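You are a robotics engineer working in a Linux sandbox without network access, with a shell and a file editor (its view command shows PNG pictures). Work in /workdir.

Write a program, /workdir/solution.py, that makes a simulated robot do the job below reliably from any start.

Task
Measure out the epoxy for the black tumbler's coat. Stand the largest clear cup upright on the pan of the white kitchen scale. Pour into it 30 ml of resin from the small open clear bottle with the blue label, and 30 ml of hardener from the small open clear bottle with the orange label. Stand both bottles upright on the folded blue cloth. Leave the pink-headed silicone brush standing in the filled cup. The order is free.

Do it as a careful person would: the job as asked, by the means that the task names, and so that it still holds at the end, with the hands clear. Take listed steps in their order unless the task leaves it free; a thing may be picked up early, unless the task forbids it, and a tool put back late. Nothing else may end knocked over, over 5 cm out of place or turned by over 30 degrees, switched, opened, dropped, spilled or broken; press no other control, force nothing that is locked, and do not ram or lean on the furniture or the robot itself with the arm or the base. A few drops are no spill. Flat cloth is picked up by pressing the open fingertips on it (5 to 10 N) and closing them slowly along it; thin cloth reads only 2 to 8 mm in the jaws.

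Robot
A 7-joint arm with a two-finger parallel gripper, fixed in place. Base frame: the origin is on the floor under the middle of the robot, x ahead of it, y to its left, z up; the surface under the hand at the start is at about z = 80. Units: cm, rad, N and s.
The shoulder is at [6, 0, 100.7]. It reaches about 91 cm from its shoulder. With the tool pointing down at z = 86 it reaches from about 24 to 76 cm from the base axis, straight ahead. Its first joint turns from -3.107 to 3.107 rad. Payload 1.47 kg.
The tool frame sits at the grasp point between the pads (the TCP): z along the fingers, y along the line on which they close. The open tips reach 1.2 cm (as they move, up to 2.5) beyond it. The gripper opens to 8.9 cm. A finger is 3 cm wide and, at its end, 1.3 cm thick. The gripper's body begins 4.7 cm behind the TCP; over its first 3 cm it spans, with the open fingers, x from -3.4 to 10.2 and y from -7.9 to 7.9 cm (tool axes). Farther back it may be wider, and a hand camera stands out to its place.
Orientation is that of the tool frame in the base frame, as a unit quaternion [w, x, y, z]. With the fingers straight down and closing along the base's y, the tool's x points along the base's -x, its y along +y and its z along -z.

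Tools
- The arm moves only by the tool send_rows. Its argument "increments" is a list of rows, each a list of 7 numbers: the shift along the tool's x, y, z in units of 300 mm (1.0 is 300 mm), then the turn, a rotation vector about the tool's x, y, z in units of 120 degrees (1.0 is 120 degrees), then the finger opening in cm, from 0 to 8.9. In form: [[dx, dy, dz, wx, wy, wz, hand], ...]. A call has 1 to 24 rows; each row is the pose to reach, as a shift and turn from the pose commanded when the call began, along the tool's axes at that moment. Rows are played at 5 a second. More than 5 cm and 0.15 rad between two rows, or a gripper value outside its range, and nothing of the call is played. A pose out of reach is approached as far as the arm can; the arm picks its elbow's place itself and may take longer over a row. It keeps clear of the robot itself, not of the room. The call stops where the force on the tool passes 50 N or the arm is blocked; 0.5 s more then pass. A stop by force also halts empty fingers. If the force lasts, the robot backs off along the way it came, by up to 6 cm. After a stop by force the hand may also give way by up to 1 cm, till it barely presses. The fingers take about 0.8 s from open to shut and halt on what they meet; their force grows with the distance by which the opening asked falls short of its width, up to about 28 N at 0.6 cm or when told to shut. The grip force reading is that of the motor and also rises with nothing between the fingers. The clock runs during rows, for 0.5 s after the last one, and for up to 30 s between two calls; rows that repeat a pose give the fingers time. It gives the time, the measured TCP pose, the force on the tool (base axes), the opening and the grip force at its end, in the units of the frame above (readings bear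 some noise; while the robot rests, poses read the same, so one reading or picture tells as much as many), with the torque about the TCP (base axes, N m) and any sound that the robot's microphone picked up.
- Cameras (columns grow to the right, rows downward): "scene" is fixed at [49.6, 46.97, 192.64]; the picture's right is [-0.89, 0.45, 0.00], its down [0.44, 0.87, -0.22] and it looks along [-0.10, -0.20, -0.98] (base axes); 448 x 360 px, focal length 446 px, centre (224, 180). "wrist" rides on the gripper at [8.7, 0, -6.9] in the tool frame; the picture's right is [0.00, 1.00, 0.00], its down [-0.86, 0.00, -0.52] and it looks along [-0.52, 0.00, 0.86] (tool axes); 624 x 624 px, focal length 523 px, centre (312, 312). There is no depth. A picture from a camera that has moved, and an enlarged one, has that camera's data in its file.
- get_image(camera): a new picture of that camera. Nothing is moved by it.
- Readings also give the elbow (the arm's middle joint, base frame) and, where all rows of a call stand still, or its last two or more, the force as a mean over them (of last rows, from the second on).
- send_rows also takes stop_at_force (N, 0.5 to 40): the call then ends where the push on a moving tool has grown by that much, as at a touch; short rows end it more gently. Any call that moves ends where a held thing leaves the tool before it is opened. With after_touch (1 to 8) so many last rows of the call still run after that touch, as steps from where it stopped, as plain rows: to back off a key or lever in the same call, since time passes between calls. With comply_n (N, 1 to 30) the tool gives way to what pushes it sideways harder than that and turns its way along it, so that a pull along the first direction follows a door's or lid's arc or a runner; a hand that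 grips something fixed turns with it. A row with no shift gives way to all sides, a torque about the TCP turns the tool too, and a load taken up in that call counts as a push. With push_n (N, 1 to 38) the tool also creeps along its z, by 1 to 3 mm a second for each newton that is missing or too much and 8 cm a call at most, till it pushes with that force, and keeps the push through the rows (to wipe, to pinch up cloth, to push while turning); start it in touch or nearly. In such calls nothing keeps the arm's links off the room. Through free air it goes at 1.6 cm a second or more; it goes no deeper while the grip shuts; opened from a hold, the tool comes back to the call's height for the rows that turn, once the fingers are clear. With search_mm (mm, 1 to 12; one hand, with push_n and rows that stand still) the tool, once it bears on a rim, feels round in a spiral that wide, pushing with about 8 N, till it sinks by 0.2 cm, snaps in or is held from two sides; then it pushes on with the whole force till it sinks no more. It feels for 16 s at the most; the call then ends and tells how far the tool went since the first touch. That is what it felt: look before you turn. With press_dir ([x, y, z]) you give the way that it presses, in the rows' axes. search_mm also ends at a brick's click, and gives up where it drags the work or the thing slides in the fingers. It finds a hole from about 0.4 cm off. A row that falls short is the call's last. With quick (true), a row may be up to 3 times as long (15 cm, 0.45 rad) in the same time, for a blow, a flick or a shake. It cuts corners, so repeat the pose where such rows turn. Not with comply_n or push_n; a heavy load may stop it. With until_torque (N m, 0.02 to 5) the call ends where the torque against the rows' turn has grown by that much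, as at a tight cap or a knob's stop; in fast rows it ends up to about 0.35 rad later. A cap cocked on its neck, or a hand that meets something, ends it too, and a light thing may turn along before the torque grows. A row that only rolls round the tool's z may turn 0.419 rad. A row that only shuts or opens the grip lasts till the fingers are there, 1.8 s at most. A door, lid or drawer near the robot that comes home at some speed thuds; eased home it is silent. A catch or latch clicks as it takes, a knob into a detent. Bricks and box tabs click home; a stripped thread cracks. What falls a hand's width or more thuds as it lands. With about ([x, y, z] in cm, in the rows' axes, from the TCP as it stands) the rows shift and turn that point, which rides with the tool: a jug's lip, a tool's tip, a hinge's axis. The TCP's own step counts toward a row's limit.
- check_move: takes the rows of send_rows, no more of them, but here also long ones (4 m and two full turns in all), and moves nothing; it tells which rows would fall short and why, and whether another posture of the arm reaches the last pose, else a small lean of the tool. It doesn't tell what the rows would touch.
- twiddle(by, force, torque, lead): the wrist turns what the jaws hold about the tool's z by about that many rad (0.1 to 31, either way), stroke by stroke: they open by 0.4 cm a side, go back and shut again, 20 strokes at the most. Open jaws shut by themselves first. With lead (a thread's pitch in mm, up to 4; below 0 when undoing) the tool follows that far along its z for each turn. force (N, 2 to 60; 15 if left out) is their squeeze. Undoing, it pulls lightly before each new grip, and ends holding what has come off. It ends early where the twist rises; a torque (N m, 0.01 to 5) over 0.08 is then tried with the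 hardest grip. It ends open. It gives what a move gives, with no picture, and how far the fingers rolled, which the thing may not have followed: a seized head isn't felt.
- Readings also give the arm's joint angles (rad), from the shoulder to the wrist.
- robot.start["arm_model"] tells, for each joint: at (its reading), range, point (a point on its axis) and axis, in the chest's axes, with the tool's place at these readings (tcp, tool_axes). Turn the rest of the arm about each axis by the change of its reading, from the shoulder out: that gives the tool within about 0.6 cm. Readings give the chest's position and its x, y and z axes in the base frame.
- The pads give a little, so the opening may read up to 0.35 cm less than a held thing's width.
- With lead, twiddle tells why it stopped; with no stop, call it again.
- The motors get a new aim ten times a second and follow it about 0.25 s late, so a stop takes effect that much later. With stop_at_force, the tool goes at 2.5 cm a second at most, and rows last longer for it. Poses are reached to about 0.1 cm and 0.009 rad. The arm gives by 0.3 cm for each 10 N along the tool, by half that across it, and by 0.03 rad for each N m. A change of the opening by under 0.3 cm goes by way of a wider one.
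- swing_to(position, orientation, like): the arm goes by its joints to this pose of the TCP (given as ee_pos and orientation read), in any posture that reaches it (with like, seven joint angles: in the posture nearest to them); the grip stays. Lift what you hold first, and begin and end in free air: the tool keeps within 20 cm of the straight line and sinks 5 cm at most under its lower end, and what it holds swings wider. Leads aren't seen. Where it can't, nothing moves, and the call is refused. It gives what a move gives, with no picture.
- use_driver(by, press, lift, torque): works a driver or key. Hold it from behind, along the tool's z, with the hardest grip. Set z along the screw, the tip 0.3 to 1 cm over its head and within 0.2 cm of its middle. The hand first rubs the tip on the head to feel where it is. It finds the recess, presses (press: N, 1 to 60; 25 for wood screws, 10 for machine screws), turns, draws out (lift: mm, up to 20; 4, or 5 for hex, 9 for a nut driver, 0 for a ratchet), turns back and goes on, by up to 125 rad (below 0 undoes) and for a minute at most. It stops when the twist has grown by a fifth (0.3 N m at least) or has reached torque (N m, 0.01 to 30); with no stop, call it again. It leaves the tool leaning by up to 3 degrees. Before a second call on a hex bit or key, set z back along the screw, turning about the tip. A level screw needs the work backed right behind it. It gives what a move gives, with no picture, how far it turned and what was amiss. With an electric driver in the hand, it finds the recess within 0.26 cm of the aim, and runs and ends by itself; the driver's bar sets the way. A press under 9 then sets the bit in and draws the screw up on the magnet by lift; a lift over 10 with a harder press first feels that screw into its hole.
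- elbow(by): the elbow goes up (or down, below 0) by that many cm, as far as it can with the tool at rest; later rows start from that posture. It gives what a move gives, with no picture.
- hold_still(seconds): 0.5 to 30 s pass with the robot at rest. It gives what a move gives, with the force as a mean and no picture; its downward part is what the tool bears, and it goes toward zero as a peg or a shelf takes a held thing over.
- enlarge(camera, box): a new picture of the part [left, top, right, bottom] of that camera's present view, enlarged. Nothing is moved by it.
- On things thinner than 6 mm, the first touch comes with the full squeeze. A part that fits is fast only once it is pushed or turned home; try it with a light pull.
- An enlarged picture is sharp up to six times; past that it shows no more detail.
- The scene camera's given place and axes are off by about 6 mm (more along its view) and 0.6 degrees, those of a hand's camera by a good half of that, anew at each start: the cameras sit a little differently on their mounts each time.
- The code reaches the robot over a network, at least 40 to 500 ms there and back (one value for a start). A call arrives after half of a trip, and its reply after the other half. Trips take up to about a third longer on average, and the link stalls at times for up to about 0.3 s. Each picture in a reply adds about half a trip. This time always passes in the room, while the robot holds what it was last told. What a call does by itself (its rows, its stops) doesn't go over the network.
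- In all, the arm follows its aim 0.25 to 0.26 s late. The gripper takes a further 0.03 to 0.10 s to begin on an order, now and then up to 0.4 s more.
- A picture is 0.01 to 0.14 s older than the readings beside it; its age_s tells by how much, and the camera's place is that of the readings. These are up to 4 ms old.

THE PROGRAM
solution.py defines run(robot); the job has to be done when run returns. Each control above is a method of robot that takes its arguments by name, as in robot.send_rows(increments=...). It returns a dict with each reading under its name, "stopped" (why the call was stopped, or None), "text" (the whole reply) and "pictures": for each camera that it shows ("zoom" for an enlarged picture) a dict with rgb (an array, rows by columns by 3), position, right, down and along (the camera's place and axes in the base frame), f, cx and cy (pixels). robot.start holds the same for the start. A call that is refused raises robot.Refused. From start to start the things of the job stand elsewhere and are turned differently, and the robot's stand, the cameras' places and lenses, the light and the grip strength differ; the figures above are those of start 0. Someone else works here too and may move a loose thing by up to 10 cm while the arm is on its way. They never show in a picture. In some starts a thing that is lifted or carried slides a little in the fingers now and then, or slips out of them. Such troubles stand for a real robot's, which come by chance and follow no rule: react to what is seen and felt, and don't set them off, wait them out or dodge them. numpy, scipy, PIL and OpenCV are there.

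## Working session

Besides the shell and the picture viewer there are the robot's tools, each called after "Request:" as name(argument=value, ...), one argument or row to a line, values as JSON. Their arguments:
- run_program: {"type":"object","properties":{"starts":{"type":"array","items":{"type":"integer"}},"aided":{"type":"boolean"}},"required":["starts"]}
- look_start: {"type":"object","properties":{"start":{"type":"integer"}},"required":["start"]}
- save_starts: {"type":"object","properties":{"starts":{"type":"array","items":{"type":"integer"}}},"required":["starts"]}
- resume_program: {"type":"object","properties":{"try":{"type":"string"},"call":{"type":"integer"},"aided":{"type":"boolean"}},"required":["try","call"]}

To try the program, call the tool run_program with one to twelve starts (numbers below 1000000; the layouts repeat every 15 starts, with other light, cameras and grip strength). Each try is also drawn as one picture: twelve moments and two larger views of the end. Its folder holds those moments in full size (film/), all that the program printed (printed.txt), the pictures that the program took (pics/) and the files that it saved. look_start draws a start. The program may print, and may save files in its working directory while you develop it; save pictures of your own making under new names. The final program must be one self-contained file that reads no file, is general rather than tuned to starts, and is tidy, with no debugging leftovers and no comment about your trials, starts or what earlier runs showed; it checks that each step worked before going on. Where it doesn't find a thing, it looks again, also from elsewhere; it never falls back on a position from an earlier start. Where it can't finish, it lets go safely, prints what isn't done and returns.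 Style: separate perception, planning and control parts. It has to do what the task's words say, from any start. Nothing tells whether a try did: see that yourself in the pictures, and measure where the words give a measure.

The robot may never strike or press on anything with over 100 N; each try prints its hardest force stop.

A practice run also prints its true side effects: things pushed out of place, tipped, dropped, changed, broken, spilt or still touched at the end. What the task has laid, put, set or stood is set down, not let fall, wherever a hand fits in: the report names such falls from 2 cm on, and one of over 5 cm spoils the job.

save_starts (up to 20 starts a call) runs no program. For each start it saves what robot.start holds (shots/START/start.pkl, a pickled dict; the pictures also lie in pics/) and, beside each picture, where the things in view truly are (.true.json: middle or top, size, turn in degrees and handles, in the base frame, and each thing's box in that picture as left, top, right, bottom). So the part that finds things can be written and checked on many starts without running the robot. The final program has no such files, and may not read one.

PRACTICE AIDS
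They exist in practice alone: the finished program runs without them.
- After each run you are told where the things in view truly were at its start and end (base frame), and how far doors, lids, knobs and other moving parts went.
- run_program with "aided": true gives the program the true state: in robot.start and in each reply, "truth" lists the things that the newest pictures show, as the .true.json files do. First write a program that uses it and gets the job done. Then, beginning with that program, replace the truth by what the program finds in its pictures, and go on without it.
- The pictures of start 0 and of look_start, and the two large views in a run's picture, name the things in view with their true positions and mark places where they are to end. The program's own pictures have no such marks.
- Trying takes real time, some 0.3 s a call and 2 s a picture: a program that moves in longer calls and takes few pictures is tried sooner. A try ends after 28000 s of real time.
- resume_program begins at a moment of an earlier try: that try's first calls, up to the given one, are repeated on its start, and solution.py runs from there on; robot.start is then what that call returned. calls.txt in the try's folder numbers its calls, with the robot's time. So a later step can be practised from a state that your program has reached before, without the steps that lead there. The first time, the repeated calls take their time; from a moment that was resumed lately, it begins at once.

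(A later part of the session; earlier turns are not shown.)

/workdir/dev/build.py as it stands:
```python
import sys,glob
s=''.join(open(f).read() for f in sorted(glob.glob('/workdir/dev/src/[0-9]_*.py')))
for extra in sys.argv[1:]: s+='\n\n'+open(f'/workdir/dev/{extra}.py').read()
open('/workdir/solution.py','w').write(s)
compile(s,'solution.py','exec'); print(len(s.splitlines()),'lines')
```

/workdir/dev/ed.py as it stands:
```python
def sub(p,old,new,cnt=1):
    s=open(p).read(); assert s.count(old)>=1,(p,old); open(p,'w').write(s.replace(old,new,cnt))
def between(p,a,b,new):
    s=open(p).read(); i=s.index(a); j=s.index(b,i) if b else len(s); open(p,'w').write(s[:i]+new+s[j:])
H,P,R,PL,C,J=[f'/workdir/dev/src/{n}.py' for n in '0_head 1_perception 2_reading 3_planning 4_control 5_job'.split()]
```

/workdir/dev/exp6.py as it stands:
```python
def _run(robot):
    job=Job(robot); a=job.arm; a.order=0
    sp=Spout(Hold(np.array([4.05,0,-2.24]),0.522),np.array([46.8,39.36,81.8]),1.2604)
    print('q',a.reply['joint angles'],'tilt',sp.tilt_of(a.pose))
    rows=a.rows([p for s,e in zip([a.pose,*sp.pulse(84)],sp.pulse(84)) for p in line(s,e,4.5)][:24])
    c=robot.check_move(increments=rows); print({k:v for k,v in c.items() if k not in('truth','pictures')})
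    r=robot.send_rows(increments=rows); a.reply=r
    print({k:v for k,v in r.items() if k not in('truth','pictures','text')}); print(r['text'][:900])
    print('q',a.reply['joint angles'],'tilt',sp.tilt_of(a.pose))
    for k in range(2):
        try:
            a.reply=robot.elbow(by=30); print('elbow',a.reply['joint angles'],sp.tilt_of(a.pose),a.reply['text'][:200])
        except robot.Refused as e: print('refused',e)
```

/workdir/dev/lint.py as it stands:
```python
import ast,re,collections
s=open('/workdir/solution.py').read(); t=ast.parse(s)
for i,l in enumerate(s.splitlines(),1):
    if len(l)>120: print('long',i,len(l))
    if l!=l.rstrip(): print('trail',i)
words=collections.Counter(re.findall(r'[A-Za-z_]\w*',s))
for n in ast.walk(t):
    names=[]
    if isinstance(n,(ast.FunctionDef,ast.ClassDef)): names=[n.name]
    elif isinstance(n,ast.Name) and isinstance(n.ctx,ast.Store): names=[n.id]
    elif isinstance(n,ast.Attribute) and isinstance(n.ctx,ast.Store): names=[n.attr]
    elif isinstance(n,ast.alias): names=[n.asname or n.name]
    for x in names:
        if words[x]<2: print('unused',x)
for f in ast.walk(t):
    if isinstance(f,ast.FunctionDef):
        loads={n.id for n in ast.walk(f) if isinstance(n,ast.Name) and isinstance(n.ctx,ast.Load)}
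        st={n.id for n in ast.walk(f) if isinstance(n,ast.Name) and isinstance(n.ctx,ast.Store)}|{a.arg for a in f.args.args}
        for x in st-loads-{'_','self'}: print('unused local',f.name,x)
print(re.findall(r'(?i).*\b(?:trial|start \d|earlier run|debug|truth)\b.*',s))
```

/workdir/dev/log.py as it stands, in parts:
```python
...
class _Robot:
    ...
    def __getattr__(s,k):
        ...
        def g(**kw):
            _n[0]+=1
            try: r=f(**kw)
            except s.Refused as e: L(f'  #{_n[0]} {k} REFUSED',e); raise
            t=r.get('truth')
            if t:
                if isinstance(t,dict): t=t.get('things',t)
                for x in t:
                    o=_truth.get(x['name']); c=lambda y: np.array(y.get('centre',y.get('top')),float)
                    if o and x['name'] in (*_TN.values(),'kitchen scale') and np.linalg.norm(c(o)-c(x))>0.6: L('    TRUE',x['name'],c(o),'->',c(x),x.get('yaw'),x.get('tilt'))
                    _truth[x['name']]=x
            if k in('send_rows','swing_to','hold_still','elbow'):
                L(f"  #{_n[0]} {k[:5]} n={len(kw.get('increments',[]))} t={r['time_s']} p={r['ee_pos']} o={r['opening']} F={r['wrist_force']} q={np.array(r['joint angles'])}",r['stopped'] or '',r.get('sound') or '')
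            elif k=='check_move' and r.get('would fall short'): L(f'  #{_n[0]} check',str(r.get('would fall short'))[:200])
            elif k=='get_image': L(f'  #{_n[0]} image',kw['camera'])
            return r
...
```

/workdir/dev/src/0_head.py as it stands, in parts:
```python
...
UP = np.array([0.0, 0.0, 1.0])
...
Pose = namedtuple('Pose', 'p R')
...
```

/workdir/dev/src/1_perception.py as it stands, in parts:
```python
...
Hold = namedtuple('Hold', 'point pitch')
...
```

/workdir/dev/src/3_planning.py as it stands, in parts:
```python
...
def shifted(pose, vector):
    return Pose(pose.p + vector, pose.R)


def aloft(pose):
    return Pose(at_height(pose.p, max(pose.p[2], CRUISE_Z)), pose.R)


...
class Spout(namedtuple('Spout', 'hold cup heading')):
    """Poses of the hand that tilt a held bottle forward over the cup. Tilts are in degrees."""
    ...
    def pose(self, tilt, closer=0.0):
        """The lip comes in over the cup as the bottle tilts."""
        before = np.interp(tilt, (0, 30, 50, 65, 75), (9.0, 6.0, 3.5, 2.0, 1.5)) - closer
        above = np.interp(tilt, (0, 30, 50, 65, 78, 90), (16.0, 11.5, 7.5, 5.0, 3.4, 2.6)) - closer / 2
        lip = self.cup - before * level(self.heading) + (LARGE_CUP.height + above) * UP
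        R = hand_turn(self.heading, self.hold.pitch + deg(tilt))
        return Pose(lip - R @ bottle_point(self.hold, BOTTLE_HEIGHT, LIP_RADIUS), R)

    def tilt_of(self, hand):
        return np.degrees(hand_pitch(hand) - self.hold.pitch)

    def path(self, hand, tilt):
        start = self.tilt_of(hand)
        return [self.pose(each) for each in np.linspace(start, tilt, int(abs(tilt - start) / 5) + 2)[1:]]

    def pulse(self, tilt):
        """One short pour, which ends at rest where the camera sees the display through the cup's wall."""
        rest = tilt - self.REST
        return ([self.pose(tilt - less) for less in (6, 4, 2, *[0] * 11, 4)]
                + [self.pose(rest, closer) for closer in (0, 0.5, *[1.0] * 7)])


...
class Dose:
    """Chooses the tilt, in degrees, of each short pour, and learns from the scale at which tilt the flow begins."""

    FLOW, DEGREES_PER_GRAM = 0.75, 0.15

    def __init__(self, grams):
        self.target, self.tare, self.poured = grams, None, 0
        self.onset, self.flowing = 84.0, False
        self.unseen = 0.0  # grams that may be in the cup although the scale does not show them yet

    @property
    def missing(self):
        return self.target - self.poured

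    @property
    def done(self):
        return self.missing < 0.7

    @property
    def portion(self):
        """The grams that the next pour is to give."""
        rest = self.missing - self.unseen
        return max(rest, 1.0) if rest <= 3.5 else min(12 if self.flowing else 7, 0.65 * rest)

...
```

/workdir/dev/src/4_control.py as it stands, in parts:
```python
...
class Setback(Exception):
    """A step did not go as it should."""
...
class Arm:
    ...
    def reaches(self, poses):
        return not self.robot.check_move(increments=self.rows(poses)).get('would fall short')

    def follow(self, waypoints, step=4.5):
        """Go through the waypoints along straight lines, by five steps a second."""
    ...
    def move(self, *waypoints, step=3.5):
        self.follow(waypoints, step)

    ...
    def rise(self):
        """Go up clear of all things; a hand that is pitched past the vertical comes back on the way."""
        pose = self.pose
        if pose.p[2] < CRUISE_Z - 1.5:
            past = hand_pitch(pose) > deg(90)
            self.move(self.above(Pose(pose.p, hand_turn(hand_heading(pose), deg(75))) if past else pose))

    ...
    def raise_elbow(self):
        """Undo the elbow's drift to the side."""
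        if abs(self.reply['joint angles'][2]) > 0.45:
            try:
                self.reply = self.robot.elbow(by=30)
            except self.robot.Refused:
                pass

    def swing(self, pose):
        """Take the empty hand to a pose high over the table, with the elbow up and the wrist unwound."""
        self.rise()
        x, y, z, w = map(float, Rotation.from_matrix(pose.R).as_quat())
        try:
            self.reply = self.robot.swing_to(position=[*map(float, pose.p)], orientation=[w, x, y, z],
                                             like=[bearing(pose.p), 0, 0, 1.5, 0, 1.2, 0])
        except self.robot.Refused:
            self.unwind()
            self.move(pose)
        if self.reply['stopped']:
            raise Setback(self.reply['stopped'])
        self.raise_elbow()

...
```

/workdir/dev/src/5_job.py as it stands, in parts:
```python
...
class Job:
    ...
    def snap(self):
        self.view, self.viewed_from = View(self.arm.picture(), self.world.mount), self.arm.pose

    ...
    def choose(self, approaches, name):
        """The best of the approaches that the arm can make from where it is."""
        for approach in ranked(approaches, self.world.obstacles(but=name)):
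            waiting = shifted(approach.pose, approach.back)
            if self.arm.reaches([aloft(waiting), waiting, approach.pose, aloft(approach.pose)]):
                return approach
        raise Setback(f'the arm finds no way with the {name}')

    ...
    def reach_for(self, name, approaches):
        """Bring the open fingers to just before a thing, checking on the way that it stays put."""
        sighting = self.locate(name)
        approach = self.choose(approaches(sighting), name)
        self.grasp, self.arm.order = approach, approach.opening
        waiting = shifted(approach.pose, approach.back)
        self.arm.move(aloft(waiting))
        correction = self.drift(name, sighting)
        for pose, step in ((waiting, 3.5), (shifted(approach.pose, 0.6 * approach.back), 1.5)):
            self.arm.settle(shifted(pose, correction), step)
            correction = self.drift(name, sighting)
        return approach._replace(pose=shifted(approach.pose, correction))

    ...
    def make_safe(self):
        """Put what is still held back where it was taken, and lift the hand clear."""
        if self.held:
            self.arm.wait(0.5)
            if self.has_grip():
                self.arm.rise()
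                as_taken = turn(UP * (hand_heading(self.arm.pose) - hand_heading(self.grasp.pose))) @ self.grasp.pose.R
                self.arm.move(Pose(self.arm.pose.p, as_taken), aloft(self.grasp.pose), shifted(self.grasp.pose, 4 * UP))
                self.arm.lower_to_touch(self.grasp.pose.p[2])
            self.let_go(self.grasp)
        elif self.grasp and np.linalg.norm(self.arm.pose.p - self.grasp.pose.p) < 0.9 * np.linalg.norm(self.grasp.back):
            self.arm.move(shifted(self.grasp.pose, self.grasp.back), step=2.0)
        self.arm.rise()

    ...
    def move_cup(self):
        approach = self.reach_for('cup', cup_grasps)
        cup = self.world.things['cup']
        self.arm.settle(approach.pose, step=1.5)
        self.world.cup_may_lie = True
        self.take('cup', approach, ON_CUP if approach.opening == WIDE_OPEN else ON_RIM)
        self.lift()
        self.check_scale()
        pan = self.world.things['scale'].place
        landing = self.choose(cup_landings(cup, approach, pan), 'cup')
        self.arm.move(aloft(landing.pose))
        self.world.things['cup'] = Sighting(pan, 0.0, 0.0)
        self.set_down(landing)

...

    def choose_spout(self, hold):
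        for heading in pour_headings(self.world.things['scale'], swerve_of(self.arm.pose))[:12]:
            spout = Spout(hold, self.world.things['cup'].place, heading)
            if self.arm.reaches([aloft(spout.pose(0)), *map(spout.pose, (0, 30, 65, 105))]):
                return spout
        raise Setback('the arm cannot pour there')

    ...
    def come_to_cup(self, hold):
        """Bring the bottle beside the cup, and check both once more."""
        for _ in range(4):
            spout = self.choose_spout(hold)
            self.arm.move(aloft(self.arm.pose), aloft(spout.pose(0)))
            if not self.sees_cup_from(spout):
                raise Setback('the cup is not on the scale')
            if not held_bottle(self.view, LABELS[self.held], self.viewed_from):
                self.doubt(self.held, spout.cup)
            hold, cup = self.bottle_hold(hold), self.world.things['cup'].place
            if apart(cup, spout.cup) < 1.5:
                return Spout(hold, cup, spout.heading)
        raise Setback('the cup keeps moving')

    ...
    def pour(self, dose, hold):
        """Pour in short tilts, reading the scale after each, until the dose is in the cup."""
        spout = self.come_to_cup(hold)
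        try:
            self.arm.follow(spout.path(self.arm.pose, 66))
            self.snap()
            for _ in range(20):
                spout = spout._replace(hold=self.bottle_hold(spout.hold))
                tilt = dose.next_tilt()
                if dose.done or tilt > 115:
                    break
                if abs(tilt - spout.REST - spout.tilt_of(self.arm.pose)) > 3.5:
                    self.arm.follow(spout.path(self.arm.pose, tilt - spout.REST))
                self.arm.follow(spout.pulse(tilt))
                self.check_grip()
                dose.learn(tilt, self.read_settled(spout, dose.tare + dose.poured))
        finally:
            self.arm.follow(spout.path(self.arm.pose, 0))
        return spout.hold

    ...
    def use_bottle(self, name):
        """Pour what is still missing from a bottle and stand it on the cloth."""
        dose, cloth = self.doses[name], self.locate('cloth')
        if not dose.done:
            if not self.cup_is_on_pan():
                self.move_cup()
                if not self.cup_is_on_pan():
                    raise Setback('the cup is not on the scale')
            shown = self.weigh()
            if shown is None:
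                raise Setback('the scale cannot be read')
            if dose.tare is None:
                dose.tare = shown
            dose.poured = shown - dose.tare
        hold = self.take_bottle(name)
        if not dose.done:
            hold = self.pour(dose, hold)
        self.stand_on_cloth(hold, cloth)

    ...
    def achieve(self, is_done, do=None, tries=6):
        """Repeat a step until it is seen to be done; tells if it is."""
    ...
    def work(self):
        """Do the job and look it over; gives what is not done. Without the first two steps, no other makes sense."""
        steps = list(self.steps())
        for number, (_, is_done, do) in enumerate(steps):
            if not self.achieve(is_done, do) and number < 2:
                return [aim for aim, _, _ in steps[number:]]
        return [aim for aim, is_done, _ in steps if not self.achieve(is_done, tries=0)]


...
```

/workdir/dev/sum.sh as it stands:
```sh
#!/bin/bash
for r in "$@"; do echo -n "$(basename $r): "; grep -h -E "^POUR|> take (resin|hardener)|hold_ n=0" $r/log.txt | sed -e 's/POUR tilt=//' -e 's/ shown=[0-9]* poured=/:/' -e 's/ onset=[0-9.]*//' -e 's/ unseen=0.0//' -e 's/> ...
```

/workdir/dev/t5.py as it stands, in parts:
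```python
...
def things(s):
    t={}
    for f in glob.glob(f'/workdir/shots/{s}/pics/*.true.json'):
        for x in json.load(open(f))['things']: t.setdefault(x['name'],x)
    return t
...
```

Request:
resume_program(
  try="034_start98",
  call=175,
  aided=true,
)

```text
start 98: the program ran to its end; ended at 296 s after 4 calls; force stops 0; side effects: hardener bottle tipped; hardener bottle is still touched; picture: runs/035_start98/film.png
truly, at the start (base frame, cm): large mixing cup middle [75.8, 17.7, 84.5], turned 151.0 degrees; kitchen scale pan top [46.5, 39.5, 81.8], turned -45.0 degrees; fast resin bottle middle [40.6, 54.8, 86.9], turned 115.0 degrees; folded cleaning cloth middle [20.6, 59.3, 81.0], turned 115.0 degrees; fast hardener bottle middle [48.8, 20.0, 86.9], turned -36.0 degrees; silicone brush middle [64.1, 6.2, 80.5], turned -45.0 degrees; big cup top [75.8, 17.7, 80.4], turned 151.0 degrees; kitchen scale tare button middle [43.1, 28.2, 81.9], slid to -0.0 (shut 0.0, open 0.2); kitchen scale middle [45.2, 38.2, 80.9], turned -45.0 degrees
truly, at the end (base frame, cm): large mixing cup middle [46.8, 39.3, 86.3], turned 176.0 degrees; fast resin bottle middle [16.2, 60.8, 88.9], turned 137.0 degrees; folded cleaning cloth middle [20.6, 59.3, 81.0], turned 115.0 degrees; fast hardener bottle middle [44.4, 32.3, 93.2], turned -23.0 degrees; silicone brush middle [64.1, 6.2, 80.5], turned -45.0 degrees; kitchen scale middle [45.2, 38.2, 80.9], turned -45.0 degrees; mixing cup middle [42.0, 66.1, 83.3], turned -48.0 degrees; drive socket middle [63.4, 63.9, 89.6], turned to 0.0 degrees (shut 0.0, open 360.0); cup turner middle [68.3, 58.9, 86.9], turned -45.0 degrees; turner switch middle [59.8, 67.4, 94.1], turned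 to -12.0 degrees (shut -12.0, open 12.0); turner arm middle [74.6, 52.7, 89.6], turned 135.0 degrees; black tumbler middle [82.4, 44.9, 89.5], turned 135.0 degrees; mixing cup middle [36.7, 72.8, 83.3], turned -63.0 degrees
truly, parts that move: kitchen scale tare button slides from 0 (shut) to 2 (open) mm: -0 at the start, -0 to -0 on the way, -0 at the end; turner switch turns from -12 (shut) to 12 (open) degrees: -12 at the start, -12 to -12 on the way, -12 at the end; drive socket turns from 0 (shut) to 360 (open) degrees: 0 at the start, 0 to 0 on the way, 0 at the end
q [3.058, -0.665, -1.983, 1.574, -0.651, 1.662, -0.094] tilt 79.92527655938385
{'stopped': None, 'text': 'every row is in reach', 'every row is in reach': ''}
{'stopped': None, 'time_s': 293.7, 'ee_pos': [44.6, 32.8, 93.57], 'orientation': [0.077, 0.801, 0.585, -0.103], 'wrist_force': [0.2, 0.6, -1.3], 'mean force': [0.1, 0.12, -1.41], 'ft_torque': [0.05, 0.01, -0.04], 'opening': 5.08, 'grip_force': 27.6, 'joint angles': [2.913, -0.93, -1.651, 1.613, -0.916, 1.738, 0.065], 'elbow': [30.58, -0.29, 117.8], "joints allow a turn about the tool's z of": [3.142, -3.316], 'chest position': [0.01, -0.01, 100.71], 'chest axes': [[1.0, 0.0, 0.0], [0.0, 1.0, 0.0], [0.0, 0.0, 1.0]]}
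time_s: 293.7
ee_pos: [44.6, 32.8, 93.57]
orientation: [0.077, 0.801, 0.585, -0.103]
wrist_force: [0.2, 0.6, -1.3]
mean force: [0.1, 0.12, -1.41]
ft_torque: [0.05, 0.01, -0.04]
opening: 5.08
grip_force: 27.6
joint angles: [2.913, -0.93, -1.651, 1.613, -0.916, 1.738, 0.065]
elbow: [30.58, -0.29, 117.8]
joints allow a turn about the tool's z of: [3.142, -3.316]
chest position: [0.01, -0.01, 100.71]
chest axes: [[1.0, 0.0, 0.0], [0.0, 1.0, 0.0], [0.0, 0.0, 1.0]]
q [2.913, -0.93, -1.651, 1.613, -0.916, 1.738, 0.065] tilt 74.86543767034601
elbow [3.019, -0.623, -1.984, 1.642, -0.625, 1.532, -0.113] 74.96049302891811 time_s: 295.2
ee_pos: [44.59, 32.88, 93.6]
orientation: [0.077, 0.8, 0.586, -0.104]
wrist_force: [-0.1, -0.3, -1.0]
ft_torque: [0.03, 0.0, -0.07]
opening: 5.08
grip_force: 27.3
joint angles: [3.019, -
elbow [3.047, -0.586, -2.039, 1.648, -0.586, 1.511, -0.14] 75.0553388995558 time_s: 296.1
ee_pos: [44.57, 32.86, 93.56]
orientation: [0.077, 0.799, 0.587, -0.105]
wrist_force: [-0.1, 1.5, -1.4]
ft_torque: [0.04, 0.0, 0.03]
opening: 5.08
grip_force: 26.9
joint angles: [3.047,
```

```bash
cd /workdir; sed -i 's/pulse(84)/pulse(92)/g' dev/exp6.py; sed -i 's/^    for k in range(2):/    for k in range(0):/' dev/exp6.py; python3 dev/build.py log exp6
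```

```text
1564 lines
```

Request:
resume_program(
  try="034_start98",
  call=175,
  aided=true,
)

```text
start 98: the program ran to its end; ended at 289 s after 2 calls; force stops 0; side effects: hardener bottle tipped; hardener bottle is still touched; picture: runs/036_start98/film.png
truly, at the start (base frame, cm): large mixing cup middle [75.8, 17.7, 84.5], turned 151.0 degrees; kitchen scale pan top [46.5, 39.5, 81.8], turned -45.0 degrees; fast resin bottle middle [40.6, 54.8, 86.9], turned 115.0 degrees; folded cleaning cloth middle [20.6, 59.3, 81.0], turned 115.0 degrees; fast hardener bottle middle [48.8, 20.0, 86.9], turned -36.0 degrees; silicone brush middle [64.1, 6.2, 80.5], turned -45.0 degrees; big cup top [75.8, 17.7, 80.4], turned 151.0 degrees; kitchen scale tare button middle [43.1, 28.2, 81.9], slid to -0.0 (shut 0.0, open 0.2); kitchen scale middle [45.2, 38.2, 80.9], turned -45.0 degrees
truly, at the end (base frame, cm): large mixing cup middle [46.8, 39.3, 86.3], turned 176.0 degrees; fast resin bottle middle [16.2, 60.8, 88.9], turned 137.0 degrees; folded cleaning cloth middle [20.6, 59.3, 81.0], turned 115.0 degrees; fast hardener bottle middle [44.2, 31.3, 94.0], turned -20.0 degrees; silicone brush middle [64.1, 6.2, 80.5], turned -45.0 degrees; kitchen scale tare button middle [43.1, 28.2, 81.9], slid to -0.0 (shut 0.0, open 0.2); kitchen scale middle [45.2, 38.2, 80.9], turned -45.0 degrees; mixing cup middle [42.0, 66.1, 83.3], turned -48.0 degrees; drive socket middle [63.4, 63.9, 89.6], turned to 0.0 degrees (shut 0.0, open 360.0); cup turner middle [68.3, 58.9, 86.9], turned -45.0 degrees; turner switch middle [59.8, 67.4, 94.1], turned to -12.0 degrees (shut -12.0, open 12.0); turner arm middle [74.6, 52.7, 89.6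], turned 135.0 degrees; black tumbler middle [82.4, 44.9, 89.5], turned 135.0 degrees; mixing cup middle [36.7, 72.8, 83.3], turned -63.0 degrees
truly, parts that move: kitchen scale tare button slides from 0 (shut) to 2 (open) mm: -0 at the start, -0 to -0 on the way, -0 at the end; drive socket turns from 0 (shut) to 360 (open) degrees: 0 at the start, 0 to 0 on the way, 0 at the end; turner switch turns from -12 (shut) to 12 (open) degrees: -12 at the start, -12 to -12 on the way, -12 at the end
q [3.058, -0.665, -1.983, 1.574, -0.651, 1.662, -0.094] tilt 79.92527655938385
{'stopped': None, 'text': 'would fall short: row 2, 3, 4, 5, 6, 7, 8, 9, 10, 11, 12, 13, 14, 15 (row 2: joint 1 at its end (1 is at the shoulder); short by 0.2 cm and 0.07 rad; another posture of the arm reaches the last pose)', 'would fall short': 'row 2, 3, 4, 5, 6, 7, 8, 9, 10, 11, 12, 13, 14, 15 (row 2: joint 1 at its end (1 is at the shoulder); short by 0.2 cm and 0.07 rad; another posture of the arm reaches the last pose)'}
{'stopped': None, 'time_s': 289.3, 'ee_pos': [44.38, 31.85, 94.27], 'orientation': [0.125, 0.789, 0.576, -0.172], 'wrist_force': [0.3, 0.6, -1.4], 'ft_torque': [0.04, 0.01, 0.01], 'opening': 5.08, 'grip_force': 27.8, 'joint angles': [3.063, -1.011, -1.662, 1.435, -0.972, 1.997, 0.073], 'elbow': [31.53, 2.87, 115.97], 'out of reach, approached as far as the arm can': 'row 2 (row 2: joint 1 at its end (1 is at the shoulder); short by 0.2 cm and 0.07 rad)', "joints allow a turn about the tool's z of": [2.967, -3.142], 'chest position': [0.02, -0.01, 100.71], 'chest axes': [[1.0, -0.0001, 0.0], [0.0001, 1.0, 0.0], [0.0, 0.0, 1.0]]}
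time_s: 289.3
ee_pos: [44.38, 31.85, 94.27]
orientation: [0.125, 0.789, 0.576, -0.172]
wrist_force: [0.3, 0.6, -1.4]
ft_torque: [0.04, 0.01, 0.01]
opening: 5.08
grip_force: 27.8
joint angles: [3.063, -1.011, -1.662, 1.435, -0.972, 1.997, 0.073]
elbow: [31.53, 2.87, 115.97]
out of reach, approached as far as the arm can: row 2 (row 2: joint 1 at its end (1 is at the shoulder); short by 0.2 cm and 0.07 rad)
joints allow a turn about the tool's z of: [2.967, -3.142]
chest position: [0.02, -0.01, 100.71]
chest axes: [[1.0, -0.0001, 0.0], [0.0001, 1.0, 0.0], [0.0, 0.0, 1.0]]
q [3.063, -1.011, -1.662, 1.435, -0.972, 1.997, 0.073] tilt 84.65006343035246
```

```bash
cd /workdir; cat > dev/exp6.py <<'E'
def _run(robot):
    job=Job(robot); a=job.arm; a.order=0
    sp=Spout(Hold(np.array([4.05,0,-2.24]),0.522),np.array([46.8,39.36,81.8]),1.2604)
    def show(s): print(s,np.array(a.reply['joint angles']),'tilt %.1f'%sp.tilt_of(a.pose),a.reply['elbow'],a.pose.p)
    def up():
        a.reply=robot.elbow(by=30); show('  elbow')
    show('start'); up(); up()
    a.move(sp.pose(0)); show('0'); up()
    for t in (15,30,45,60,75):
        a.follow(sp.path(a.pose,t)); show(t)
    for t in (60,45,30,15,0):
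        a.follow(sp.path(a.pose,t)); show(t)
    print('with elbow')
    for t in (15,30,45,60,75,60,45,30,15,0):
        a.follow(sp.path(a.pose,t)); show(t); up()
E
python3 dev/build.py log exp6
```

```text
1566 lines
```

Request:
resume_program(
  try="034_start98",
  call=170,
  aided=true,
)

```text
start 98: the program ran to its end; ended at 323 s after 34 calls; force stops 0; side effects: hardener bottle is still touched; picture: runs/037_start98/film.png
truly, at the start (base frame, cm): large mixing cup middle [75.8, 17.7, 84.5], turned 151.0 degrees; kitchen scale pan top [46.5, 39.5, 81.8], turned -45.0 degrees; fast resin bottle middle [40.6, 54.8, 86.9], turned 115.0 degrees; folded cleaning cloth middle [20.6, 59.3, 81.0], turned 115.0 degrees; fast hardener bottle middle [48.8, 20.0, 86.9], turned -36.0 degrees; silicone brush middle [64.1, 6.2, 80.5], turned -45.0 degrees; big cup top [75.8, 17.7, 80.4], turned 151.0 degrees; kitchen scale tare button middle [43.1, 28.2, 81.9], slid to -0.0 (shut 0.0, open 0.2); kitchen scale middle [45.2, 38.2, 80.9], turned -45.0 degrees
truly, at the end (base frame, cm): large mixing cup middle [46.8, 39.3, 86.3], turned 176.0 degrees; kitchen scale pan top [46.5, 39.5, 81.8], turned -45.0 degrees; fast resin bottle middle [16.2, 60.8, 88.9], turned 137.0 degrees; folded cleaning cloth middle [20.6, 59.3, 81.0], turned 115.0 degrees; fast hardener bottle middle [43.8, 29.9, 100.0], turned -39.0 degrees; silicone brush middle [64.1, 6.2, 80.5], turned -45.0 degrees; big cup top [46.8, 39.3, 82.2], turned 176.0 degrees; kitchen scale middle [45.2, 38.2, 80.9], turned -45.0 degrees; mixing cup middle [42.0, 66.1, 83.3], turned -48.0 degrees; drive socket middle [63.4, 63.9, 89.6], turned to 0.0 degrees (shut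 0.0, open 360.0); turner switch middle [59.8, 67.4, 94.1], turned to -12.0 degrees (shut -12.0, open 12.0); turner arm middle [74.6, 52.7, 89.6], turned 135.0 degrees; cup turner middle [68.3, 58.9, 86.9], turned -45.0 degrees; black tumbler middle [82.4, 44.9, 89.5], turned 135.0 degrees
truly, parts that move: kitchen scale tare button slides from 0 (shut) to 2 (open) mm: -0 at the start, -0 to -0 on the way, -0 at the end; turner switch turns from -12 (shut) to 12 (open) degrees: -12 at the start, -12 to -12 on the way, -12 at the end; drive socket turns from 0 (shut) to 360 (open) degrees: 0 at the start, 0 to 0 on the way, 0 at the end
    1.06 -0.57] tilt 60.3 [12.48, 5.03, 129.32] [44.08 31.2  94.54]
45 [ 0.62 -0.07  0.    2.21  0.22  0.8  -0.78] tilt 45.1 [8.64, 1.85, 130.34] [43.96 30.47 95.85]
30 [ 0.65 -0.21 -0.07  2.4   0.56  0.61 -1.1 ] tilt 29.8 [5.35, -0.91, 130.52] [43.7  29.57 97.39]
15 [ 0.76 -0.28 -0.2   2.48  1.    0.51 -1.51] tilt 15.2 [4.44, -3.17, 130.24] [43.71 29.55 98.9 ]
0 [ 0.84 -0.33 -0.33  2.54  1.49  0.55 -1.99] tilt -0.4 [4.05, -4.71, 129.99] [ 43.68  29.51 100.62]
with elbow
15 [ 0.76 -0.28 -0.2   2.49  1.    0.5  -1.51] tilt 15.3 [4.51, -2.84, 130.37] [43.67 29.67 98.84]
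  elbow [ 0.76 -0.28 -0.2   2.49  1.01  0.5  -1.51] tilt 15.1 [4.51, -2.84, 130.37] [43.65 29.65 98.84]
30 [ 0.65 -0.21 -0.07  2.39  0.55  0.62 -1.08] tilt 30.1 [5.46, -0.6, 130.49] [43.67 29.65 97.6 ]
  elbow [ 0.65 -0.21 -0.07  2.39  0.56  0.62 -1.09] tilt 30.0 [5.46, -0.6, 130.49] [43.65 29.64 97.6 ]
45 [ 0.61 -0.08  0.01  2.23  0.22  0.79 -0.78] tilt 45.0 [8.33, 1.75, 130.06] [43.88 30.38 95.76]
  elbow [ 0.61 -0.08  0.01  2.23  0.22  0.79 -0.78] tilt 44.8 [8.33, 1.75, 130.06] [43.87 30.38 95.76]
60 [ 0.64  0.1   0.05  1.98 -0.01  1.06 -0.57] tilt 60.1 [12.21, 5.15, 129.31] [44.24 31.3  94.77]
  elbow [ 0.64  0.1   0.05  1.98 -0.01  1.06 -0.57] tilt 60.1 [12.21, 5.15, 129.31] [44.22 31.28 94.72]
75 [ 0.69  0.3   0.07  1.71 -0.15  1.37 -0.45] tilt 75.0 [16.31, 9.09, 127.34] [44.36 31.88 94.06]
  elbow [ 0.69  0.3   0.07  1.71 -0.14  1.36 -0.46] tilt 75.0 [16.24, 8.68, 126.94] [44.37 31.86 94.04]
60 [ 0.62  0.1   0.06  1.98 -0.01  1.06 -0.56] tilt 60.2 [12.5, 4.83, 129.47] [44.33 31.23 94.62]
  elbow [ 0.62  0.1   0.06  1.98 -0.01  1.06 -0.56] tilt 60.4 [12.5, 4.83, 129.47] [44.33 31.22 94.63]
45 [ 0.58 -0.07  0.04  2.22  0.23  0.8  -0.79] tilt 45.0 [8.62, 2.05, 130.33] [43.86 30.39 95.75]
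  elbow [ 0.58 -0.07  0.04  2.22  0.23  0.8  -0.79] tilt 45.0 [8.62, 2.05, 130.33] [43.87 30.41 95.77]
30 [ 0.62 -0.21 -0.04  2.4   0.57  0.61 -1.09] tilt 29.9 [5.22, -0.58, 130.53] [43.62 29.63 97.5 ]
  elbow [ 0.62 -0.21 -0.04  2.4   0.56  0.61 -1.09] tilt 29.9 [5.22, -0.58, 130.53] [43.64 29.63 97.52]
15 [ 0.78 -0.28 -0.22  2.49  1.    0.51 -1.51] tilt 15.1 [4.85, -3.04, 130.36] [43.62 29.55 98.76]
  elbow [ 0.78 -0.28 -0.22  2.49  1.    0.51 -1.51] tilt 15.2 [4.85, -3.04, 130.36] [43.64 29.54 98.77]
0 [ 0.86 -0.33 -0.35  2.53  1.47  0.55 -1.97] tilt 0.0 [4.3, -4.98, 130.05] [ 43.66  29.65 100.64]
  elbow [ 0.86 -0.33 -0.35  2.53  1.47  0.55 -1.97] tilt 0.0 [4.36, -4.49, 129.97] [ 43.7   29.64 100.63]
```

```bash
cd /workdir; head -12 runs/037_start98/printed.txt
```

```text
start [ 1.7  -0.92 -1.18  2.61 -0.39  0.17 -0.56] tilt 0.3 [13.9, -21.1, 120.21] [ 43.73  29.38 104.91]
  elbow [ 0.84 -0.41 -0.32  2.5   1.27  0.55 -1.75] tilt 0.3 [2.61, -6.34, 129.73] [ 43.68  29.39 104.95]
  elbow [ 0.84 -0.41 -0.33  2.5   1.27  0.55 -1.75] tilt 0.3 [2.51, -6.5, 129.59] [ 43.68  29.4  104.93]
0 [ 0.89 -0.33 -0.37  2.53  1.48  0.55 -1.98] tilt -0.3 [4.85, -4.99, 130.08] [ 43.75  29.64 100.65]
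  elbow [ 0.89 -0.33 -0.37  2.53  1.48  0.54 -1.98] tilt -0.3 [4.85, -4.99, 130.08] [ 43.73  29.68 100.65]
15 [ 0.8  -0.28 -0.24  2.49  0.99  0.5  -1.5 ] tilt 15.2 [4.49, -3.08, 130.28] [43.78 29.53 98.87]
30 [ 0.68 -0.21 -0.1   2.4   0.55  0.6  -1.08] tilt 30.0 [5.51, -1.06, 130.31] [43.55 29.72 97.41]
45 [ 0.64 -0.08 -0.02  2.22  0.22  0.8  -0.78] tilt 45.0 [8.67, 1.65, 130.37] [43.89 30.33 95.8 ]
60 [ 0.67  0.1   0.02  1.98 -0.    1.06 -0.57] tilt 60.3 [12.43, 5.18, 129.2] [44.25 31.34 94.7 ]
75 [ 0.72  0.29  0.03  1.71 -0.14  1.36 -0.47] tilt 74.7 [16.22, 9.09, 127.17] [44.4  31.9  94.07]
60 [ 0.66  0.1   0.03  1.99 -0.    1.06 -0.57] tilt 60.3 [12.48, 5.03, 129.32] [44.08 31.2  94.54]
45 [ 0.62 -0.07  0.    2.21  0.22  0.8  -0.78] tilt 45.1 [8.64, 1.85, 130.34] [43.96 30.47 95.85]
```

```bash
cd /workdir; grep -B14 -A3 "^> doubt" runs/034_start84/log.txt | cut -c1-160 | sed -e 's/ q=\[[^]]*\]*//'; bash dev/sum.sh runs/034_*; grep -h Poured runs/03[04]_*/printed.txt runs/02[14]_*/printed.txt | sort | uniq -c
```

```text
  #38 image wrist
    saw cup [72.02 24.55 80.  ] s=0.86 err=0.06 (of ('cup',)) 0.8s
< drift [ 0.03 -0.03  0.  ]
  #39 send_ n=3 t=81.5 p=[74.18, 21.27, 95.84] o=4.0 F=[-0.2, -0.1, -0.4]  
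  #40 send_ n=1 t=82.4 p=[74.16, 21.26, 95.48] o=4.0 F=[0.1, 0.3, 0.0]  
> drift cup
  #41 image wrist
    saw cup [72.02 24.55 80.  ] s=0.80 err=0.05 (of ('cup',)) 0.3s
< drift [ 0.03 -0.02  0.  ]
    TRUE large mixing cup [72.  24.6 84.5] -> [68.  21.2 84.5] 42.0 0
  #42 send_ n=2 t=84.5 p=[74.07, 21.3, 92.9] o=4.0 F=[-0.7, -0.2, 0.0]  
> drift cup
  #43 image wrist
    saw  (of ('cup',)) 0.2s
> doubt cup
> make_safe
  #44 send_ n=2 t=86.3 p=[74.17, 21.35, 95.51] o=4.0 F=[1.1, -0.7, -0.2]  
  #46 send_ n=3 t=87.9 p=[74.01, 21.35, 104.76] o=4.0 F=[0.6, 0.4, -0.6]  
034_start84: r WAIT 89.0:5 WAIT WAIT 93.0:16 WAIT 94.0:26 WAIT WAIT 92.1:30 WAIT 90.7:31 h WAIT 89.0:7 WAIT 92.3:19 WAIT 91.9:26 WAIT 90.4:26 unseen=2.6 WAIT WAIT 90.0:30 
     brush: 90 90 103 51 29 29 p72 p71 p71  searches 1 doubts 1 reads 23
034_start89: r WAIT 89.0:5 WAIT 93.0:16 WAIT 94.0:26 WAIT 92.1:30 WAIT 90.7:31 h WAIT 89.0:8 WAIT 92.0:21 WAIT 90.7:25 WAIT 90.6:29 WAIT 89.3:30 WAIT WAIT h 
     brush: 89 89 103 51 28 28 p72 p70 p71  searches 2 doubts 0 reads 20
034_start90: r WAIT 89.0:5 WAIT 93.0:17 WAIT 93.6:25 WAIT 92.4:30 WAIT 90.8:31 h WAIT 89.0:8 WAIT 92.0:21 WAIT 90.7:26 WAIT 89.9:28 WAIT 90.1:31 
     brush: 89 89 102 50 29 29 p72 p71 p71  searches 1 doubts 0 reads 20
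034_start91: r WAIT 89.0:5 WAIT 93.0:16 WAIT 94.0:27 WAIT 91.5:29 WAIT 91.7:31 h WAIT 87.5:5 WAIT 91.5:18 WAIT 91.3:26 WAIT 89.6:28 WAIT 89.7:30 
     brush: 90 89 102 51 28 28 p72 p71 p71  searches 1 doubts 0 reads 20
034_start92: r WAIT 89.0:5 WAIT 93.0:17 WAIT 93.6:26 WAIT 91.9:29 WAIT 91.6:31 h WAIT 89.0:7 WAIT 92.3:19 WAIT 91.9:26 WAIT 90.4:29 WAIT 89.5:30 
     brush: 89 89 102 50 27 27 p72 p71 p72  searches 1 doubts 0 reads 20
034_start93: r WAIT 89.0:4 WAIT WAIT 93.3:17 WAIT 93.7:26 WAIT 92.0:30 WAIT 90.7:31 h WAIT 89.0:7 WAIT 92.3:20 WAIT 91.4:26 WAIT 90.3:28 WAIT 90.4:31 
     brush: 89 90 99 50 26 26 p72 p69 p68  searches 1 doubts 0 reads 21
034_start94: r WAIT 87.5:0 unseen=7.0 WAIT 88.5:0 unseen=14.0 WAIT WAIT 91.1:4 WAIT 91.8:9 WAIT WAIT 94.1:15 WAIT WAIT 95.8:24 WAIT 94.7:29 WAIT 93.7:31 h WAIT 89.0:7 WAIT 92.3:20 WAIT 91.4:26 WAIT 90.3:29 WAIT 89.3:30 
     brush: 90 90 103 50 28 28 p72 p71 p72  searches 1 doubts 0 reads 29
034_start95: r WAIT 89.0:5 WAIT WAIT 93.0:17 WAIT 93.6:25 WAIT 92.4:30 WAIT WAIT 90.8:31 h WAIT 89.0:8 WAIT 92.0:19 WAIT 91.7:26 WAIT 90.3:28 WAIT 90.4:30 
     brush: 89 89 103 51 27 27 p72 p71 p72  searches 1 doubts 0 reads 22
034_start96: r WAIT h WAIT 86.0:2 unseen=5.0 WAIT 87.0:4 unseen=10.0 WAIT 89.6:9 WAIT 91.1:16 WAIT 92.4:23 WAIT 91.8:27 WAIT 91.7:30 WAIT 
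     brush: 89 89 90 90 90 103 51 28 28 p72 p72 p71 p72  searches 3 doubts 0 reads 14
034_start97: r WAIT 89.0:5 WAIT 93.0:16 WAIT WAIT 94.0:26 WAIT WAIT 92.1:29 WAIT 91.8:32 h WAIT 89.0:8 WAIT 92.0:19 WAIT 91.7:26 WAIT 90.3:29 WAIT 89.3:30 
     brush: 90 90 102 50 29 29 p72 p71 p71  searches 1 doubts 0 reads 22
034_start98: r WAIT 89.0:5 WAIT WAIT 93.0:16 WAIT WAIT 94.0:26 WAIT 92.1:29 WAIT 91.8:32 h WAIT WAIT WAIT 89.0:1 unseen=6.0 WAIT 90.0:1 unseen=13.0 WAIT 92.6:1 unseen=20.0 WAIT 94.5:1 unseen=25.9 WAIT 95.4:1 unseen=29.0 WAIT 95.8:1 unseen=29.0 WAIT 96.5:1 unseen=29.0 WAIT 
     brush: 90 90 103 51 29 29 p72 p71 p71  searches 1 doubts 1 reads 36
034_start99: r WAIT 89.0:4 WAIT 93.3:16 WAIT WAIT 94.2:26 WAIT 92.2:30 WAIT WAIT 90.9:31 h WAIT WAIT 89.0:7 WAIT 92.3:20 WAIT 91.4:26 WAIT 90.3:29 WAIT 89.3:30 
     brush: 90 90 103 51 27 27 p72 p71 p73  searches 1 doubts 0 reads 23
      1 Poured: 0 g of resin, 0 g of hardener
      1 Poured: 0 g of resin, 30 g of hardener
     20 Poured: 31 g of resin, 30 g of hardener
      8 Poured: 31 g of resin, 31 g of hardener
      5 Poured: 32 g of resin, 30 g of hardener
      2 Poured: 32 g of resin, 31 g of hardener
      1 Poured: 32 g of resin, 43 g of hardener
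      2 Poured: 33 g of resin, 30 g of hardener
```

```bash
cd /workdir; cp -r dev/src dev/src_v034; cat > /tmp/e.py <<'E'
import sys; sys.path.insert(0,'/workdir/dev')
from ed import *
sub(C,'''    def swing(self, pose):''','''    def travel(self, pose):
        """Go high over the table to above a pose, with the elbow up."""
        self.rise()
        self.raise_elbow()
        self.move(aloft(pose))
        self.raise_elbow()

    def swing(self, pose):''')
sub(J,'''        """The best of the approaches that the arm can make from where it is."""
''','''        """The best of the approaches that the arm can make from where it is."""
        self.arm.raise_elbow()
''')
sub(J,'''        self.arm.move(aloft(waiting))
''','''        self.arm.travel(waiting)
''')
sub(J,'''                self.arm.move(Pose(self.arm.pose.p, as_taken), aloft(self.grasp.pose), shifted(self.grasp.pose, 4 * UP))
''','''                self.arm.move(Pose(self.arm.pose.p, as_taken))
                self.arm.travel(self.grasp.pose)
                self.arm.move(shifted(self.grasp.pose, 4 * UP))
''')
sub(J,'''        self.arm.move(aloft(landing.pose))
        self.world.things['cup']''','''        self.arm.travel(landing.pose)
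        self.world.things['cup']''')
sub(J,'''        self.arm.move(aloft(landing.pose))
        if shows''','''        self.arm.travel(landing.pose)
        if shows''')
sub(J,'''    def choose_spout(self, hold):
''','''    def choose_spout(self, hold):
        self.arm.raise_elbow()
''')
sub(J,'''            self.arm.move(aloft(self.arm.pose), aloft(spout.pose(0)))
''','''            self.arm.travel(spout.pose(0))
''')
sub(J,'''            self.arm.follow(spout.path(self.arm.pose, 66))
            self.snap()
''','''            for tilt in (22, 44, 66):
                self.arm.follow(spout.path(self.arm.pose, tilt))
                self.arm.raise_elbow()
            self.snap()
''')
sub(J,'''                self.arm.follow(spout.pulse(tilt))
''','''                if not self.arm.reaches(spout.pulse(tilt)):
                    raise Setback('the arm cannot tilt the bottle far enough')
                self.arm.follow(spout.pulse(tilt))
''')
sub(J,'''            if dose.tare is None:
                dose.tare = shown
            dose.poured = shown - dose.tare
''','''            dose.begin(shown)
''')
sub(PL,'''    FLOW, DEGREES_PER_GRAM = 0.75, 0.15

    def __init__(self, grams):
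        self.target, self.tare, self.poured = grams, None, 0
        self.onset, self.flowing = 84.0, False
        self.unseen = 0.0  # grams that may be in the cup although the scale does not show them yet
''','''    FLOW, DEGREES_PER_GRAM, EARLIEST_ONSET = 0.75, 0.15, 84.0

    def __init__(self, grams):
        self.target, self.tare, self.poured = grams, None, 0
        self.onset, self.flowing = self.EARLIEST_ONSET, False
        self.unseen = 0.0  # grams that may be in the cup although the scale does not show them yet

    def begin(self, shown):
        """Start from this reading with a bottle that is taken anew, and so with care."""
        self.tare = shown if self.tare is None else self.tare
        self.poured, self.unseen = shown - self.tare, 0.0
        self.onset, self.flowing = min(self.onset, self.EARLIEST_ONSET), False
''')
sub(PL,'''    @property
    def portion(self):''','''    @property
    def overdone(self):
        return self.missing < -0.12 * self.target

    @property
    def portion(self):''')
sub(J,'''        return [aim for aim, is_done, _ in steps if not self.achieve(is_done, tries=0)]
''','''        return ([aim for aim, is_done, _ in steps if not self.achieve(is_done, tries=0)]
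                + [f'pour no more than 30 ml of {name}' for name, dose in self.doses.items() if dose.overdone])
''')
sub('/workdir/dev/log.py',"""r['stopped'] or '',r.get('sound') or '')""","""r['stopped'] or '',r.get('sound') or '',*[f'SHORT {v}' for kk,v in r.items() if kk.startswith('out of reach')],'ELB',r.get('elbow',[0,0,0])[2])""")
E
python3 /tmp/e.py && python3 dev/build.py && python3 dev/lint.py; python3 dev/build.py log
```

```text
1508 lines
[]
1573 lines
```

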